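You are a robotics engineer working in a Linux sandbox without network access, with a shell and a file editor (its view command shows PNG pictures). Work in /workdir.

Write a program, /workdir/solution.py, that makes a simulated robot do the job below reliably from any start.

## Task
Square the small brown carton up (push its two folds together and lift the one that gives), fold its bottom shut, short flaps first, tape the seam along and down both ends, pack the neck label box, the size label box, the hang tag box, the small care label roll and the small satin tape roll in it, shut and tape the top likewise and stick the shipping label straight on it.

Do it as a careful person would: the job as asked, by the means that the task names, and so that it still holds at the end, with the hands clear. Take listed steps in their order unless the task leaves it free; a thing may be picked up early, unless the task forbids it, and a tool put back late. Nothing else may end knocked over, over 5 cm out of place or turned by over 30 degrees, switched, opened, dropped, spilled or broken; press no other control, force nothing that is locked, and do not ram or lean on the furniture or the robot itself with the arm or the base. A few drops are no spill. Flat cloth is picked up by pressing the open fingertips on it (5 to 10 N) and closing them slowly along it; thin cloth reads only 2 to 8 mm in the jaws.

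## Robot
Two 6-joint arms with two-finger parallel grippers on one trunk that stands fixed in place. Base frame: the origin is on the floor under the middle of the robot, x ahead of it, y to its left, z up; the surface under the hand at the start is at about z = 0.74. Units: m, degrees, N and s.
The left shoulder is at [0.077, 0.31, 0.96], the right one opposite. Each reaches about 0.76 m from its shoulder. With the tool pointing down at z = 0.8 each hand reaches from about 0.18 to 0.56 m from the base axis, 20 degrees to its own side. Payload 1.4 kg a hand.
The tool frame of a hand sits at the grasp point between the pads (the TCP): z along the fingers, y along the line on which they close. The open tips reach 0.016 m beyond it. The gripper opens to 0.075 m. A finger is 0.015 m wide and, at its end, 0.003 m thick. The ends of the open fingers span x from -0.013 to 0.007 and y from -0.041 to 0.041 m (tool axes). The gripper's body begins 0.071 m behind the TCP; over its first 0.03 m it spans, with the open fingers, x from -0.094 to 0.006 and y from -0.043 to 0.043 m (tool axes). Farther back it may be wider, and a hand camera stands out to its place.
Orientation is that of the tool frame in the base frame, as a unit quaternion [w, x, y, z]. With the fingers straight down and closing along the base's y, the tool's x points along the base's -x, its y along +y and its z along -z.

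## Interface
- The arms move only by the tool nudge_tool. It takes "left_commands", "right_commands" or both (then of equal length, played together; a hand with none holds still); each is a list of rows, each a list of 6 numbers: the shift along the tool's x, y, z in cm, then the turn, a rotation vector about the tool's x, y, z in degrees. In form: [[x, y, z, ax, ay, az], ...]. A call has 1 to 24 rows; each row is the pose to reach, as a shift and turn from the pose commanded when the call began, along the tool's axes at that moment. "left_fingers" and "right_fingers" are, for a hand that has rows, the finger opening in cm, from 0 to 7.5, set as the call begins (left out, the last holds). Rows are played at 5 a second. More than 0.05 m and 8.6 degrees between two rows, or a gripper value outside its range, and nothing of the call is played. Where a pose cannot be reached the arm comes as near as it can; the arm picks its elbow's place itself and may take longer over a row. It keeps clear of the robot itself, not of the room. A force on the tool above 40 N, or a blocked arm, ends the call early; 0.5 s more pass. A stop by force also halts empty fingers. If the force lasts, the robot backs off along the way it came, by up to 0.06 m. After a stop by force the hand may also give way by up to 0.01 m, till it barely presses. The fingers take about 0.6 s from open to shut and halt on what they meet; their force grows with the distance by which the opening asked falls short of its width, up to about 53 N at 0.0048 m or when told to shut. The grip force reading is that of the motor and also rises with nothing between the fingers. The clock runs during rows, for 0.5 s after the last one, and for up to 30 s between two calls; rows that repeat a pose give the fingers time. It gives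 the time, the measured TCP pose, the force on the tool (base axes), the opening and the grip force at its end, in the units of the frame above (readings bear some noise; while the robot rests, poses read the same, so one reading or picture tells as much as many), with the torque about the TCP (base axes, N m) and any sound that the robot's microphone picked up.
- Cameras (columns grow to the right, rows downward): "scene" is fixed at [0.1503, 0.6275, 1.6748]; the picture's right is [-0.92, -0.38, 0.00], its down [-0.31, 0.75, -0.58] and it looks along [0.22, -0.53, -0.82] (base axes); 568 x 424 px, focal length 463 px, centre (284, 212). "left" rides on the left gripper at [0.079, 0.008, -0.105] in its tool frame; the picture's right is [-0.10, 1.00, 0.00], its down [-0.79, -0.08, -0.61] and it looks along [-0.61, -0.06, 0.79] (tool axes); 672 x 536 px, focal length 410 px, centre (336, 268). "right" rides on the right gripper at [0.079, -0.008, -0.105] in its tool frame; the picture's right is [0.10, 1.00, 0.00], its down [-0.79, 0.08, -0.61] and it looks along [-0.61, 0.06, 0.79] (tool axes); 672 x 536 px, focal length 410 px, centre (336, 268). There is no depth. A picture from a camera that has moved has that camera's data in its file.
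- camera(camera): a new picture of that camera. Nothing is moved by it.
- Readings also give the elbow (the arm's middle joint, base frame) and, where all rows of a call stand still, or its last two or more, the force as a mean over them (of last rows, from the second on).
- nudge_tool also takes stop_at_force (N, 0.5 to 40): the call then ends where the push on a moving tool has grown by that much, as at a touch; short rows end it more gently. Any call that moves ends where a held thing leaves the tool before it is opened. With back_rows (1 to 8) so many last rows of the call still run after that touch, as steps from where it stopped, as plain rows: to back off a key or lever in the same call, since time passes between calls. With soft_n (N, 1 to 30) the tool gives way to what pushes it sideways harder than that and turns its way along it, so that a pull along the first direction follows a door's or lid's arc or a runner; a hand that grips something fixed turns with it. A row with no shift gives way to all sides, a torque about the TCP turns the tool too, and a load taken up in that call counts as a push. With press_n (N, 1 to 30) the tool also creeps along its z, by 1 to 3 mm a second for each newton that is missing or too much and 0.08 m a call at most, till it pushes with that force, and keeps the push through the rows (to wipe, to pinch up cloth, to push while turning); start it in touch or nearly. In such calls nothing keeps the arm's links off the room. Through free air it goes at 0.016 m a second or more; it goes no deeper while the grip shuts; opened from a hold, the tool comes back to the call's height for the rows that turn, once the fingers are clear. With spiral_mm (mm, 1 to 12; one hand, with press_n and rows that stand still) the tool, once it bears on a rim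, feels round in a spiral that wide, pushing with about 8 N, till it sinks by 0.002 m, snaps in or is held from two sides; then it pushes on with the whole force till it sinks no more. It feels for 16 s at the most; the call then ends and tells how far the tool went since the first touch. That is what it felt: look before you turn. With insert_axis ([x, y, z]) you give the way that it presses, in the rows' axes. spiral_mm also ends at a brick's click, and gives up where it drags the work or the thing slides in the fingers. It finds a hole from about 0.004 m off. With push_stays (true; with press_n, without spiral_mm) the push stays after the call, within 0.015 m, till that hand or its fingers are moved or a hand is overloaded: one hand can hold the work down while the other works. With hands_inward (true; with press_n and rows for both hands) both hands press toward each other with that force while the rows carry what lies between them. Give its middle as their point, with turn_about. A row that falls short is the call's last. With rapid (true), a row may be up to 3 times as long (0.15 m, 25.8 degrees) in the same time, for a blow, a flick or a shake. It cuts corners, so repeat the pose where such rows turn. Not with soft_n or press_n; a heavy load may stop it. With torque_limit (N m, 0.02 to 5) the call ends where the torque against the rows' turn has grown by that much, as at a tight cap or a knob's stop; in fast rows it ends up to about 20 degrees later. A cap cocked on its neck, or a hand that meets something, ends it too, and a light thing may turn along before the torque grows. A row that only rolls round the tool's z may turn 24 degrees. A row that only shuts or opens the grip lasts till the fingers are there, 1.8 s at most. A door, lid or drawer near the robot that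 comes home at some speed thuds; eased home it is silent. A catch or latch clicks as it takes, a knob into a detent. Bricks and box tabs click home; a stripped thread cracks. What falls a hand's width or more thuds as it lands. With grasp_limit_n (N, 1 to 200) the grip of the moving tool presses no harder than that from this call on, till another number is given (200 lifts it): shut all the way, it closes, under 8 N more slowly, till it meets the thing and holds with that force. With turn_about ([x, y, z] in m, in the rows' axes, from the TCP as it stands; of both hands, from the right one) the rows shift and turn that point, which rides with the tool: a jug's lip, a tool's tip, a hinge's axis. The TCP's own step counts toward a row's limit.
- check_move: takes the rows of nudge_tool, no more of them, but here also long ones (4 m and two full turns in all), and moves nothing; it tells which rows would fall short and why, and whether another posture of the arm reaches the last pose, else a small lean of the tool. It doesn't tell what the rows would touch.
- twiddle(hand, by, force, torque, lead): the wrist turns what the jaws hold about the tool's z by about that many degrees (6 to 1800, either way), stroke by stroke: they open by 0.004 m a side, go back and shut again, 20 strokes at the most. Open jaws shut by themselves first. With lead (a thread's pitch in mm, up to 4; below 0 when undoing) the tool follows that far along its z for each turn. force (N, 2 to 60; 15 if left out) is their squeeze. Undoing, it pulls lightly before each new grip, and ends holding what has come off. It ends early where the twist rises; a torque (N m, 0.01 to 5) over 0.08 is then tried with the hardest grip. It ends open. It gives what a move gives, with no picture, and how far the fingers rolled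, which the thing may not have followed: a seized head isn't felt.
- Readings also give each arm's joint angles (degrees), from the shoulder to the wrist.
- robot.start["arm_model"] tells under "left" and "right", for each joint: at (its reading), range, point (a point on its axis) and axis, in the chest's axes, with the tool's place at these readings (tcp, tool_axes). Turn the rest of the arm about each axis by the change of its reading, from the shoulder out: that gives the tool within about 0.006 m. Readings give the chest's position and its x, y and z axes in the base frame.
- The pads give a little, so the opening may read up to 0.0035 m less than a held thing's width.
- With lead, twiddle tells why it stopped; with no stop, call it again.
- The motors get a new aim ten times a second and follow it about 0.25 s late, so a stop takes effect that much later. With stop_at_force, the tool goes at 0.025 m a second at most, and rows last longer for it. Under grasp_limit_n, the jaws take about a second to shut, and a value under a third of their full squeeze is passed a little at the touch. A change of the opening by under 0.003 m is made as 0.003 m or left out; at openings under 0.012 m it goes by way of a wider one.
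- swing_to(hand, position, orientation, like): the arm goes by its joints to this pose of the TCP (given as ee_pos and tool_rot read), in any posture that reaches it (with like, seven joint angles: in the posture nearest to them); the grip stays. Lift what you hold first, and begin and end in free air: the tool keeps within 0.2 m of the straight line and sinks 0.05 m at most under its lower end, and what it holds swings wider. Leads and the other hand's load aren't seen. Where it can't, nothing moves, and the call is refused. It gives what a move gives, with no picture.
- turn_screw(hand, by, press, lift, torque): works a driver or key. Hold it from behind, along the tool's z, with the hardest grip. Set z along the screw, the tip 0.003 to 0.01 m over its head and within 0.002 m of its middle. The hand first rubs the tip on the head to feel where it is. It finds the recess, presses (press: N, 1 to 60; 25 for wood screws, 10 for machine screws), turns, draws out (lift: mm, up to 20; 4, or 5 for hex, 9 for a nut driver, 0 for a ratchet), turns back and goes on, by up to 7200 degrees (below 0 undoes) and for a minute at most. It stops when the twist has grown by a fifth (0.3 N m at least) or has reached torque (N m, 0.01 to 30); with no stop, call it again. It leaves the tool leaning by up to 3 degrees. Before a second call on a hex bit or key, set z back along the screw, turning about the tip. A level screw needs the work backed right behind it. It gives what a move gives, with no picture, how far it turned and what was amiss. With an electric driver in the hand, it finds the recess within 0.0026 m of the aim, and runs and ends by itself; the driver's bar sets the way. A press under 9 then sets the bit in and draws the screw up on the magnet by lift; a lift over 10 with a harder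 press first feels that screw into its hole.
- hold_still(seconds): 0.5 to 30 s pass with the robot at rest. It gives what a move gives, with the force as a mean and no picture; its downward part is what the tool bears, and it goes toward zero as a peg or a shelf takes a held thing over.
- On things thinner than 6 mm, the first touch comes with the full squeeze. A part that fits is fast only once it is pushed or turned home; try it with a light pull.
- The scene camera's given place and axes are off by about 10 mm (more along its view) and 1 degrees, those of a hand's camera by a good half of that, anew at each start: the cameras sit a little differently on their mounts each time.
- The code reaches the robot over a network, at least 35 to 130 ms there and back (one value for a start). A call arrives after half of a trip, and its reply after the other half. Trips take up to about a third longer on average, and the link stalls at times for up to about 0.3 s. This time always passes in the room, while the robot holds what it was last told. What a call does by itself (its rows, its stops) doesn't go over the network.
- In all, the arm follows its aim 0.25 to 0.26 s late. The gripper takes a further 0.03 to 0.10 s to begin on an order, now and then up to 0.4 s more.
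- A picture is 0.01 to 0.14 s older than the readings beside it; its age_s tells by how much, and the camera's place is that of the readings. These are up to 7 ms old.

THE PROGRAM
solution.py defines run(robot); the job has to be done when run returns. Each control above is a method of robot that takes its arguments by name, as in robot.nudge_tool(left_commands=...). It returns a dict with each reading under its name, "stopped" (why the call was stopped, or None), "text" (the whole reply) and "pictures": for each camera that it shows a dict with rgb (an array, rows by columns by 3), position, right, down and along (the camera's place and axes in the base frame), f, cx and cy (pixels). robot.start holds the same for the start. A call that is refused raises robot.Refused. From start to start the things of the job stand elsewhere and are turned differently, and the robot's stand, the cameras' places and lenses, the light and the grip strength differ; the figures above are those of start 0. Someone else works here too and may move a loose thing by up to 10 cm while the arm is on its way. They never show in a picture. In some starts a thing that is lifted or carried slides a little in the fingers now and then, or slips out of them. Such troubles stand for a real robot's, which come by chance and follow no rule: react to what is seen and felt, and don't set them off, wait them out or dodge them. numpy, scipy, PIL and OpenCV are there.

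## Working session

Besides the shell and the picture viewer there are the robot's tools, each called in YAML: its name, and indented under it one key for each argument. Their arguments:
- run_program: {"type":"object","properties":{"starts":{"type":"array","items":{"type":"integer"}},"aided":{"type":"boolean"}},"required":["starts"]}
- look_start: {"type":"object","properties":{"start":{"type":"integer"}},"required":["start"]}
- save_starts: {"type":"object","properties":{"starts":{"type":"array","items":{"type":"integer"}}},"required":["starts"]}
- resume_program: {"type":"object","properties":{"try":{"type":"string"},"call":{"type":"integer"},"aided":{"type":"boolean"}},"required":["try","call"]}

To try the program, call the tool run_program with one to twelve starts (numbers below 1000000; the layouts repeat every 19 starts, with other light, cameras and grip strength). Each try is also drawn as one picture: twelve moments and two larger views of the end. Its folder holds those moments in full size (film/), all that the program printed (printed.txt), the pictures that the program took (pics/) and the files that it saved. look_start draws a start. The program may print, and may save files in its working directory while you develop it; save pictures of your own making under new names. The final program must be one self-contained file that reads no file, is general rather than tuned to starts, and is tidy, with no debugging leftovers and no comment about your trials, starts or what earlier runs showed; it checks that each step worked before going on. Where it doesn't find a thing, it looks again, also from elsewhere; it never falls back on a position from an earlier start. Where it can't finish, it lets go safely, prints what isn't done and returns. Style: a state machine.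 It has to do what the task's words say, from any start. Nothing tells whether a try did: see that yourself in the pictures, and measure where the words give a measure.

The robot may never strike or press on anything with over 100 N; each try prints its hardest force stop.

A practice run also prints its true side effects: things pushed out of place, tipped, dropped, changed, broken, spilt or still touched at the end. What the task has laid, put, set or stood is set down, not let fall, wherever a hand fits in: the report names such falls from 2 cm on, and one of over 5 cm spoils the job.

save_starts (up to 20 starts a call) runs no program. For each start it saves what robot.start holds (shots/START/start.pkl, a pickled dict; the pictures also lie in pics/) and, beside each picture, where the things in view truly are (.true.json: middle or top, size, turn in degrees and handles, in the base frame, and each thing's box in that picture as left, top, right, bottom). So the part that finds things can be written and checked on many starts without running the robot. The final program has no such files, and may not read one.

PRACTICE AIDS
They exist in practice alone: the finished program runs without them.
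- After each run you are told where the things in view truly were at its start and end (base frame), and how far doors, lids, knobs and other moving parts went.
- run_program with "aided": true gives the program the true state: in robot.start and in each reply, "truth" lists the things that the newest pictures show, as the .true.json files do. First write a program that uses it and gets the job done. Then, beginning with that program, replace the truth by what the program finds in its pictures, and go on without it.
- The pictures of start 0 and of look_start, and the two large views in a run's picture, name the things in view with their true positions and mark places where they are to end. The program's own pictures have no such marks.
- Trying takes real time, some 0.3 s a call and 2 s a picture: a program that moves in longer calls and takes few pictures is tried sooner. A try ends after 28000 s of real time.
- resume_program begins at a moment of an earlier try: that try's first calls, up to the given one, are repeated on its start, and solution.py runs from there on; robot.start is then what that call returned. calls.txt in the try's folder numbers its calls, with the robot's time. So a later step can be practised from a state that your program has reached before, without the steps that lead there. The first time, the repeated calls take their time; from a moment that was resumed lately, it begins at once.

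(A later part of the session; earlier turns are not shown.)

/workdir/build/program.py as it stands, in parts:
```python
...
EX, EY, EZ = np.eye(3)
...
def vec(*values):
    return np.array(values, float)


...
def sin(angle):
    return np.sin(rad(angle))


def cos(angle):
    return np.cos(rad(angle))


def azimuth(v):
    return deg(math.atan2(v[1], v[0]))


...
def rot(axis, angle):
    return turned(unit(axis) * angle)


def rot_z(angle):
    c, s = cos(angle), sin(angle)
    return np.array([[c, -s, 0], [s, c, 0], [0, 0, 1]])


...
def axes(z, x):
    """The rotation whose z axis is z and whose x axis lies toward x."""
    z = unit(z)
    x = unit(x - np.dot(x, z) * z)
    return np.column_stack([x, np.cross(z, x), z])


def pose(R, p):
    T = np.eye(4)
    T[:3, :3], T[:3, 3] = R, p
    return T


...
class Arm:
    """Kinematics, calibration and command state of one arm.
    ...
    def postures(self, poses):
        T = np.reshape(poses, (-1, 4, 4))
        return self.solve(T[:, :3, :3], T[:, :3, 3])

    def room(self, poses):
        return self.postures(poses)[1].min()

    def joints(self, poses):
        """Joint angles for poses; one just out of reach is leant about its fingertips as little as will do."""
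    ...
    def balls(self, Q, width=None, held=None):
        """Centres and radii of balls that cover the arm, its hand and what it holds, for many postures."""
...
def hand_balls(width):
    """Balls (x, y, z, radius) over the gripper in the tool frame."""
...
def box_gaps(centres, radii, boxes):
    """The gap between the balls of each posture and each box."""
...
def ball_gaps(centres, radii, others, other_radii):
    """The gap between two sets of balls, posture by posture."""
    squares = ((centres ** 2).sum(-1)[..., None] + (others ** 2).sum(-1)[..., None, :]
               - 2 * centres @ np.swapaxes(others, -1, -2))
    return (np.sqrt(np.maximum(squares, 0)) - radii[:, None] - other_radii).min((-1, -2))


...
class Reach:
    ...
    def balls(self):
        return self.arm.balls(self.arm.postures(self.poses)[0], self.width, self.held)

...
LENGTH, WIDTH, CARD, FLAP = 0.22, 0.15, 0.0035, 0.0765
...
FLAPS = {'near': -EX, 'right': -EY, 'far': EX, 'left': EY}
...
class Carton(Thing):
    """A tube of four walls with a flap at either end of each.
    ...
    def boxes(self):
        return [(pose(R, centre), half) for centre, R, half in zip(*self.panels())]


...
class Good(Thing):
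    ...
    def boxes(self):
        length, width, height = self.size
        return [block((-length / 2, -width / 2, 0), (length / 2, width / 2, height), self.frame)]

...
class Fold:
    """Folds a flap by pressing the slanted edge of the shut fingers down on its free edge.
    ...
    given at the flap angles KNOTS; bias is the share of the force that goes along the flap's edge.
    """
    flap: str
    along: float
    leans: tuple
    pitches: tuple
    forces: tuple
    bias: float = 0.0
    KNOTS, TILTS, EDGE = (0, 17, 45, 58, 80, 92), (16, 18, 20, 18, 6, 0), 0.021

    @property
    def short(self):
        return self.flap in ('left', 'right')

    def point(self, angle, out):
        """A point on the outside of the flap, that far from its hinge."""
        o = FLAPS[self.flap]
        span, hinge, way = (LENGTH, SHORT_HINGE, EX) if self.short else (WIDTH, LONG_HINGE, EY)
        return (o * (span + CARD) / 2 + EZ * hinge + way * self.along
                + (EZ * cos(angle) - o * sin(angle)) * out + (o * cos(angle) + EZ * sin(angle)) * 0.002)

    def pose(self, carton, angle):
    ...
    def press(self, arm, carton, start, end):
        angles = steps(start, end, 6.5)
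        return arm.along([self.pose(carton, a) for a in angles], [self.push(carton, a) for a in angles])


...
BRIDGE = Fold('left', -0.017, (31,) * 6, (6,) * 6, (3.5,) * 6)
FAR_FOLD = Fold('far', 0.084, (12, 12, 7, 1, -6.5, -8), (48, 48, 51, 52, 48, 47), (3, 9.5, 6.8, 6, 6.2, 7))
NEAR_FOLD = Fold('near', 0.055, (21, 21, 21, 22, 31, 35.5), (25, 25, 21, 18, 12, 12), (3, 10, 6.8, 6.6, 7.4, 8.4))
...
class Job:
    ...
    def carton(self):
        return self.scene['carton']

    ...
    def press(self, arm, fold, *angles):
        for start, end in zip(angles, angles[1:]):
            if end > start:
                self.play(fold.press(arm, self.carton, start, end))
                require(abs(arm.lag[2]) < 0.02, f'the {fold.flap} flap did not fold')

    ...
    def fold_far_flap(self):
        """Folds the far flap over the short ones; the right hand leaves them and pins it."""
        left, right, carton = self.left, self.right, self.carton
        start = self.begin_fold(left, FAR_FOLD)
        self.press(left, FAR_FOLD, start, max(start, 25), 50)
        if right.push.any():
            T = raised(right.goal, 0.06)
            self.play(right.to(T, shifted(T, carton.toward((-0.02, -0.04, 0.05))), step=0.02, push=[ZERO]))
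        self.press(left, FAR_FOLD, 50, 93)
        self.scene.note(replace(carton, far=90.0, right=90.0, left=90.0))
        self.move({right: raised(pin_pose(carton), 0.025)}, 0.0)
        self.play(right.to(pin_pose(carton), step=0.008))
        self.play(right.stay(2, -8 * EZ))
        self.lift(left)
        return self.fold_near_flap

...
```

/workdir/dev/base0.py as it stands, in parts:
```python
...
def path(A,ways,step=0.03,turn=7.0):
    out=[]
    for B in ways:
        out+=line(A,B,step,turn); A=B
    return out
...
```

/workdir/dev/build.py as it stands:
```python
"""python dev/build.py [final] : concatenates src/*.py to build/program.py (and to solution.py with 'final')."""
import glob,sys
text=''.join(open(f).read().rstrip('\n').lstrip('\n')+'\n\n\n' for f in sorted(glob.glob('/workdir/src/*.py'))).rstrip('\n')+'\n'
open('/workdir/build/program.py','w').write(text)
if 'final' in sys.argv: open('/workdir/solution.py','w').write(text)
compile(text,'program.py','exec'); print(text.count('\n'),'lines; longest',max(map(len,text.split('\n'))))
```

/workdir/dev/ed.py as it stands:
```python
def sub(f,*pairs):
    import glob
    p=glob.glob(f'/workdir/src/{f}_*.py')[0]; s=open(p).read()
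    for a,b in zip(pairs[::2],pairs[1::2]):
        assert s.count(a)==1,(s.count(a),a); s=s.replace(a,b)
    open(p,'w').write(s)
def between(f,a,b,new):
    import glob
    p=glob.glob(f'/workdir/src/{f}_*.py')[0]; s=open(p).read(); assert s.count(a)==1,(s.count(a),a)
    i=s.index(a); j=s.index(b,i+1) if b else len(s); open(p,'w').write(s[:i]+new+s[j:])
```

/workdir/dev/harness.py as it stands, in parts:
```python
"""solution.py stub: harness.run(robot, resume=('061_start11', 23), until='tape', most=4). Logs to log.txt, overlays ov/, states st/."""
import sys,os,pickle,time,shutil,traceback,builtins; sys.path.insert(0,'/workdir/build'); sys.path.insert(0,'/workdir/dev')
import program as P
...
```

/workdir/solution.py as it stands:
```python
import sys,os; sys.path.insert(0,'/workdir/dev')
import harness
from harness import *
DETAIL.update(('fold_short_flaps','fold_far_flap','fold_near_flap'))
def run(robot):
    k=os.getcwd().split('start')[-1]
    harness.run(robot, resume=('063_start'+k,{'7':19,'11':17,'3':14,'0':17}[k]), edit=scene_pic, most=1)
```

resume_program:
  try: "063_start11"
  call: 179
  aided: true

```text
start 11: the program ran to its end; ended at 356 s after 27 calls; force stops 0; side effects: none; picture: runs/068_start11/film.png
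truly, at the start (base frame, m): small brown carton middle [0.417, -0.082, 0.742], turned -86.0 degrees; neck label box middle [0.559, 0.243, 0.757], turned 61.0 degrees; small brown carton inside top [0.372, -0.085, 0.818], turned -86.0 degrees; size label box middle [0.266, 0.254, 0.755], turned -112.0 degrees; hang tag box middle [0.353, 0.115, 0.758], turned 98.0 degrees; small care label roll middle [0.385, 0.277, 0.756], turned 178.0 degrees; small satin tape roll middle [0.517, 0.112, 0.756], turned 46.0 degrees; shipping label middle [0.599, -0.407, 0.815], turned -103.0 degrees; red tape gun middle [0.382, -0.491, 0.769], turned -11.0 degrees; small brown carton left bottom flap middle [0.33, -0.052, 0.748], turned to 0.0 degrees (shut 90.0, open 0.0); small brown carton right bottom flap middle [0.343, -0.272, 0.744], turned to -0.0 degrees (shut 90.0, open 0.0); small brown carton left wall middle [0.414, -0.047, 0.748], turned to 2.0 degrees (shut 90.0, open 0.0); small brown carton back bottom flap middle [0.337, -0.237, 0.751], turned to 0.0 degrees (shut 90.0, open 0.0); small brown carton front bottom flap middle [0.328, -0.088, 0.742], turned to 0.0 degrees (shut 90.0, open 0.0); small brown carton right wall middle [0.428, -0.267, 0.744], turned to 2.0 degrees (shut 90.0, open 0.0); small brown carton left top flap middle [0.499, -0.042, 0.748], turned to 0.0 degrees (shut 90.0, open 0.0)
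truly, at the end (base frame, m): small brown carton middle [0.348, -0.115, 0.866], turned -29.0 degrees; neck label box middle [0.558, 0.24, 0.757], turned -37.0 degrees; small brown carton inside top [0.384, -0.047, 0.911], turned -29.0 degrees; size label box middle [0.266, 0.254, 0.755], turned -112.0 degrees; hang tag box middle [0.236, 0.122, 0.758], turned -105.0 degrees; small care label roll middle [0.378, 0.32, 0.756], turned -173.0 degrees; small satin tape roll middle [0.514, 0.346, 0.756], turned 75.0 degrees; shipping label middle [0.599, -0.407, 0.815], turned -103.0 degrees; small brown carton back bottom flap middle [0.419, 0.002, 0.952], turned to 25.8 degrees (shut 90.0, open 0.0); small brown carton left bottom flap middle [0.321, -0.014, 0.921], turned to 78.6 degrees (shut 90.0, open 0.0); small brown carton back wall middle [0.427, 0.017, 0.866], turned to 92.6 degrees (shut 90.0, open 0.0); small brown carton front bottom flap middle [0.348, -0.114, 0.955], turned to 0.1 degrees (shut 90.0, open 0.0); small brown carton left wall middle [0.289, 0.005, 0.866], turned to 87.4 degrees (shut 90.0, open 0.0); small brown carton right bottom flap middle [0.453, -0.083, 0.914], turned to 88.2 degrees (shut 90.0, open 0.0); small brown carton back top flap middle [0.427, 0.018, 0.778], turned to -1.3 degrees (shut 90.0, open 0.0); small brown carton left top flap middle [0.289, 0.005, 0.782], turned to -1.0 degrees (shut 90.0, open 0.0)
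truly, parts that move: small brown carton left bottom flap turns from 90 (shut) to 0 (open) degrees: 0 at the start, 0 to 106 on the way, 78.6 at the end; small brown carton right bottom flap turns from 90 (shut) to 0 (open) degrees: -0 at the start, -0.4 to 116.1 on the way, 88.2 at the end; small brown carton left wall turns from 90 (shut) to 0 (open) degrees: 2 at the start, 2 to 91.5 on the way, 87.4 at the end; small brown carton back bottom flap turns from 90 (shut) to 0 (open) degrees: 0 at the start, -6.2 to 51.7 on the way, 25.8 at the end; small brown carton front bottom flap turns from 90 (shut) to 0 (open) degrees: 0 at the start, 0 to 0.1 on the way, 0.1 at the end; small brown carton right wall turns from 90 (shut) to 0 (open) degrees: 2 at the start, 2 to 91.5 on the way, 87.4 at the end; small brown carton left top flap turns from 90 (shut) to 0 (open) degrees: 0 at the start, -1 to 0 on the way, -1 at the end; small brown carton back wall turns from 90 (shut) to 0 (open) degrees: 88.5 at the start, 88.5 to 92.8 on the way, 92.6 at the end
352 fold_far_flap: the far flap did not fold
end 19 review_flaps 1
```

```bash
cd /workdir/runs; for d in $(ls -d 068*); do echo $d; grep -v "travel\|let_go" $d/log.txt | cut -c1-4,10-200; done
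```

```text
068_start11
180  STATE 17 fold_short_flaps
183  SHOW laps/begin_fold:[2285] F(-73,3,-1)y1 bb-6 B(82,5,-1) R(-2,0,-2)ff(0.0,0.0,0.0)+(0.4,-0.1,0.2)
184  SHOW ort_flaps/press:[2285] F(-73,6,-1)y1 bb-6 B(82,5,-1) lw89 rb65 R(-2,4,-9)ff(-0.5,1.2,-3.8)+(-0.2,0.1,1.7)
185  SHOW ort_flaps/press:[2285] F(-73,6,-1)y1 bb-6 B(82,5,-1) rb113 R(-4,-8,1)ff(-0.4,0.0,-3.5)+(0.3,1.7,0.3)
187  SHOW old_short_flaps:[2287] F(-71,8,-1)y2 bb-6 B(83,5,-1) lw87 rb66 R(-2,-3,-1)ff(0.0,0.0,0.0)+(0.1,0.4,0.5)
189      fit q0.86 carton (404,5) 44.0 inverted w90 n2 f0 r64 l0 | err (0,4,-1) 0 tilt 90 r66 f0 b-6 l-0 W87 [ov0]
193  SHOW laps/begin_fold:[2290] F(-73,2,-1)y0 bb-6 B(80,-6,-1) lw87 rb66 R(-1,0,-1)ff(0.0,0.0,0.0)+(-0.1,-0.2,0.3)
194  SHOW ort_flaps/press:[2290] F(-73,-1,-1)y0 bb-6 bt2 B(80,-6,-1) lb67 lw88 rb66 R(-1,-4,-10)ff(-0.0,-1.2,-4.0)+(-0.1,-0.1,2.0)
195  SHOW ort_flaps/press:[2290] F(-73,-1,-1)y0 bb-6 B(80,-7,-1) lb106 lw87 rb102 R(-0,0,-7)ff(0.0,0.0,-6.0)+(-0.3,-0.8,2.0)
196  SHOW old_short_flaps:[2291] F(-73,-1,-1)y0 bb-6 B(80,-7,-1) lb103 lw87 rb90 R(-8,1,-2)ff(0.0,0.0,-3.5)+(1.3,0.2,0.5)
196  STATE 18 fold_far_flap
199  SHOW flap/begin_fold:[2298] F(-73,-1,-1)y0 bb-4 B(80,-7,-1) lb104 lw88 rb89 L(3,3,-0)ff(0.0,0.0,0.0)+(-0.3,-1.4,-0.5)
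200  SHOW _far_flap/press:[2299] F(-73,-1,-1)y0 bb24 B(80,-7,-1) lb104 lw87 rb89 L(-3,4,-2)ff(-2.8,0.0,-8.3)+(1.7,-3.1,-1.6)
201  SHOW _far_flap/press:[2299] F(-73,-1,-1)y0 bb51 B(80,-7,-1) lb104 lw87 rb89 L(-2,5,-4)ff(-2.1,0.0,-6.1)+(1.2,-4.0,-1.7)
202  SHOW fold_far_flap:[2302] F(-70,-7,0)y3 bb52 B(85,-4,0) ft2 lb85 lw87 rb89 R(3,-3,3)ff(0.0,0.0,0.0)+(0.1,1.2,-0.9)
203  SHOW _far_flap/press:[2303] F(-121,-39,-1)y18 bb26 B(26,2,-1) ft2 lb79 lw87 rb88 L(-4,37,-46)ff(0.0,0.0,-7.0)+(-0.3,1.4,7.4)
203  PRINT fold_far_flap: the far flap did not fold
206  STATE 19 review_flaps
```

```bash
cd /workdir && cat > tmp/c2.py <<'E'
import sys; sys.path[:0]=['/workdir/build','/workdir/dev']
from program import *
L,R=Arm('left'),Arm('right')
def fp(self,carton,angle,lean,pitch,turn):
    o = FLAPS[self.flap]
    R = rot_z(turn)@rot(-EY if self.short else -EX, pitch) @ axes(o * sin(lean) - EZ * cos(lean), o)
    lower = -np.sign(R[2, 1]) * min(1, pitch / 10)
    slant = vec(-0.677, 0.13 * lower, -0.736)
    rise, run = R @ slant @ EZ, -R @ slant @ o
    flush, out = 90 - azimuth((run, rise)), FLAP - self.EDGE * math.hypot(run, rise)
    touch = self.point(min(angle, flush), FLAP) + self.point(max(angle, flush), out) - self.point(flush, out)
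    return carton.frame @ pose(R, touch - R @ (vec(-0.003, 0.003 * lower, 0.017) + self.EDGE * slant)),90-flush
cs=[Carton(.405,-.01,44,'inverted',88,0,92,0,92),Carton(.43,-.03,38,'upright',88,0,92,0,92)]
rbs=[R.balls(R.joints(BRIDGE.pose(c,100)),0.0) for c in cs]
F=Fold('far',.088,0,0,0)
for a in (0,25,48,60,75,93):
  res=[]
  for lean,pitch,turn in itertools.product(range(-10,36,4),range(20,75,5),range(-40,50,10)):
    if fp(F,cs[0],a,lean,pitch,turn)[1]>(25 if a<10 else 22 if a<30 else 18.5 if a<70 else 26): continue
    v=[]
    for c,rb in zip(cs,rbs):
        T,sl=fp(F,c,a,lean,pitch,turn); room=L.room(T)
        if room<5: v=None; break
        b=L.balls(L.postures(T)[0],0.0); bx=replace(c,far=a,left=85 if a>50 else 95).boxes(); g=1000*box_gaps(*b,bx[:8])[0]
        keep=np.linalg.norm(hand_balls(0.0)[:,:3],axis=1)>.03; keep=np.r_[keep,[True]*(len(b[1])-len(keep))]
        own=1000*box_gaps(b[0][:,keep],b[1][keep],bx[:4]+bx[5:8]).min()
        v.append((room,g[4],own+8,1000*ball_gaps(*b,*rb)[0] if a<50 else 99))
    if v: v=np.min(v,0); res.append((min(v.min(),16)-pitch/20,lean,pitch,turn,round(sl),*np.round(v)))
  for r in sorted(res,reverse=True)[:5]: print(a,*r[1:])
E
python tmp/c2.py
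```

```text
0 6 45 10 24 21.0 68.0 15.0 15.0
0 -10 55 40 23 38.0 51.0 15.0 16.0
0 14 45 0 20 15.0 66.0 15.0 16.0
0 -2 50 20 25 28.0 66.0 15.0 21.0
0 6 50 10 21 22.0 67.0 14.0 20.0
25 34 45 -10 4 15.0 20.0 16.0 16.0
25 14 50 0 17 19.0 34.0 15.0 17.0
25 26 55 0 6 24.0 19.0 15.0 16.0
25 34 50 -10 3 16.0 21.0 15.0 20.0
25 10 50 0 20 18.0 39.0 15.0 20.0
48 10 55 0 17 22.0 15.0 14.0 35.0
48 2 60 10 17 26.0 14.0 14.0 38.0
48 10 60 0 14 22.0 15.0 13.0 42.0
48 14 55 -10 16 14.0 18.0 13.0 41.0
48 2 65 10 13 22.0 15.0 13.0 45.0
60 10 60 -10 16 15.0 15.0 11.0 99.0
60 22 60 -20 8 12.0 13.0 11.0 99.0
60 -6 65 10 17 21.0 15.0 11.0 99.0
60 14 65 -10 9 18.0 12.0 11.0 99.0
60 2 65 0 15 21.0 15.0 11.0 99.0
75 -6 60 0 26 18.0 19.0 13.0 99.0
75 -2 60 0 22 20.0 13.0 13.0 99.0
75 6 55 -10 23 13.0 12.0 14.0 99.0
75 2 60 -10 23 13.0 21.0 12.0 99.0
75 6 60 -10 19 15.0 16.0 12.0 99.0
93 -6 60 0 26 19.0 17.0 16.0 99.0
93 6 60 -10 19 15.0 15.0 14.0 99.0
93 -10 65 0 24 16.0 26.0 14.0 99.0
93 2 60 -10 23 13.0 20.0 15.0 99.0
93 -6 65 0 20 16.0 21.0 13.0 99.0
```

```bash
cd /workdir && python - <<'E'
import sys; sys.path.insert(0,'dev')
from ed import *
sub('i',"Fold('far', 0.084, (12, 12, 7, 1, -6.5, -8), (48, 48, 51, 52, 48, 47),","Fold('far', 0.084, (13, 13, 10, 5, -3, -5), (47, 48, 55, 60, 61, 60),","(16, 18, 20, 18, 6, 0)","(16, 18, 18, 16, 6, 0)")
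sub('k',"self.press(left, FAR_FOLD, 50, 93)","self.press(left, FAR_FOLD, 50, 70, 93)")
E
python dev/build.py
```

```text
2492 lines; longest 121
```

resume_program:
  try: "063_start11"
  call: 179
  aided: true

```text
start 11: the program ran to its end; ended at 922 s after 334 calls; force stops 0; side effects: none; picture: runs/069_start11/film.png
truly, at the start (base frame, m): small brown carton middle [0.417, -0.082, 0.742], turned -86.0 degrees; neck label box middle [0.559, 0.243, 0.757], turned 61.0 degrees; small brown carton inside top [0.372, -0.085, 0.818], turned -86.0 degrees; size label box middle [0.266, 0.254, 0.755], turned -112.0 degrees; hang tag box middle [0.353, 0.115, 0.758], turned 98.0 degrees; small care label roll middle [0.385, 0.277, 0.756], turned 178.0 degrees; small satin tape roll middle [0.517, 0.112, 0.756], turned 46.0 degrees; shipping label middle [0.599, -0.407, 0.815], turned -103.0 degrees; red tape gun middle [0.382, -0.491, 0.769], turned -11.0 degrees; small brown carton left bottom flap middle [0.33, -0.052, 0.748], turned to 0.0 degrees (shut 90.0, open 0.0); small brown carton right bottom flap middle [0.343, -0.272, 0.744], turned to -0.0 degrees (shut 90.0, open 0.0); small brown carton left wall middle [0.414, -0.047, 0.748], turned to 2.0 degrees (shut 90.0, open 0.0); small brown carton back bottom flap middle [0.337, -0.237, 0.751], turned to 0.0 degrees (shut 90.0, open 0.0); small brown carton front bottom flap middle [0.328, -0.088, 0.742], turned to 0.0 degrees (shut 90.0, open 0.0); small brown carton right wall middle [0.428, -0.267, 0.744], turned to 2.0 degrees (shut 90.0, open 0.0); small brown carton left top flap middle [0.499, -0.042, 0.748], turned to 0.0 degrees (shut 90.0, open 0.0)
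truly, at the end (base frame, m): shipping label middle [0.458, 0.016, 0.845], turned 44.0 degrees; red tape gun middle [0.355, -0.496, 0.769], turned 43.0 degrees; small brown carton front top flap middle [0.452, 0.019, 0.843], turned to 90.2 degrees (shut 90.0, open 0.0); label feeder middle [0.631, -0.415, 0.777], turned -103.0 degrees; small brown carton back wall middle [0.373, -0.066, 0.792], turned to 92.6 degrees (shut 90.0, open 0.0); small brown carton back top flap middle [0.4, -0.04, 0.843], turned to 90.0 degrees (shut 90.0, open 0.0); small brown carton right top flap middle [0.476, -0.065, 0.839], turned to 89.9 degrees (shut 90.0, open 0.0)
truly, parts that move: small brown carton left bottom flap turns from 90 (shut) to 0 (open) degrees: 0 at the start, 0 to 105.4 on the way, 89.7 at the end; small brown carton right bottom flap turns from 90 (shut) to 0 (open) degrees: -0 at the start, -0.4 to 115.1 on the way, 89.7 at the end; small brown carton left wall turns from 90 (shut) to 0 (open) degrees: 2 at the start, 2 to 91.5 on the way, 87.4 at the end; small brown carton back bottom flap turns from 90 (shut) to 0 (open) degrees: 0 at the start, -6.2 to 90.3 on the way, 90 at the end; small brown carton front bottom flap turns from 90 (shut) to 0 (open) degrees: 0 at the start, 0 to 90.3 on the way, 90 at the end; small brown carton right wall turns from 90 (shut) to 0 (open) degrees: 2 at the start, 2 to 91.5 on the way, 87.4 at the end; small brown carton left top flap turns from 90 (shut) to 0 (open) degrees: 0 at the start, -1.5 to 104.3 on the way, 89.9 at the end; small brown carton back wall turns from 90 (shut) to 0 (open) degrees: 88.5 at the start, 88.5 to 92.6 on the way, 92.6 at the end
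918 check_label: a move was stopped (out of reach)
end 44 check_label 4
```

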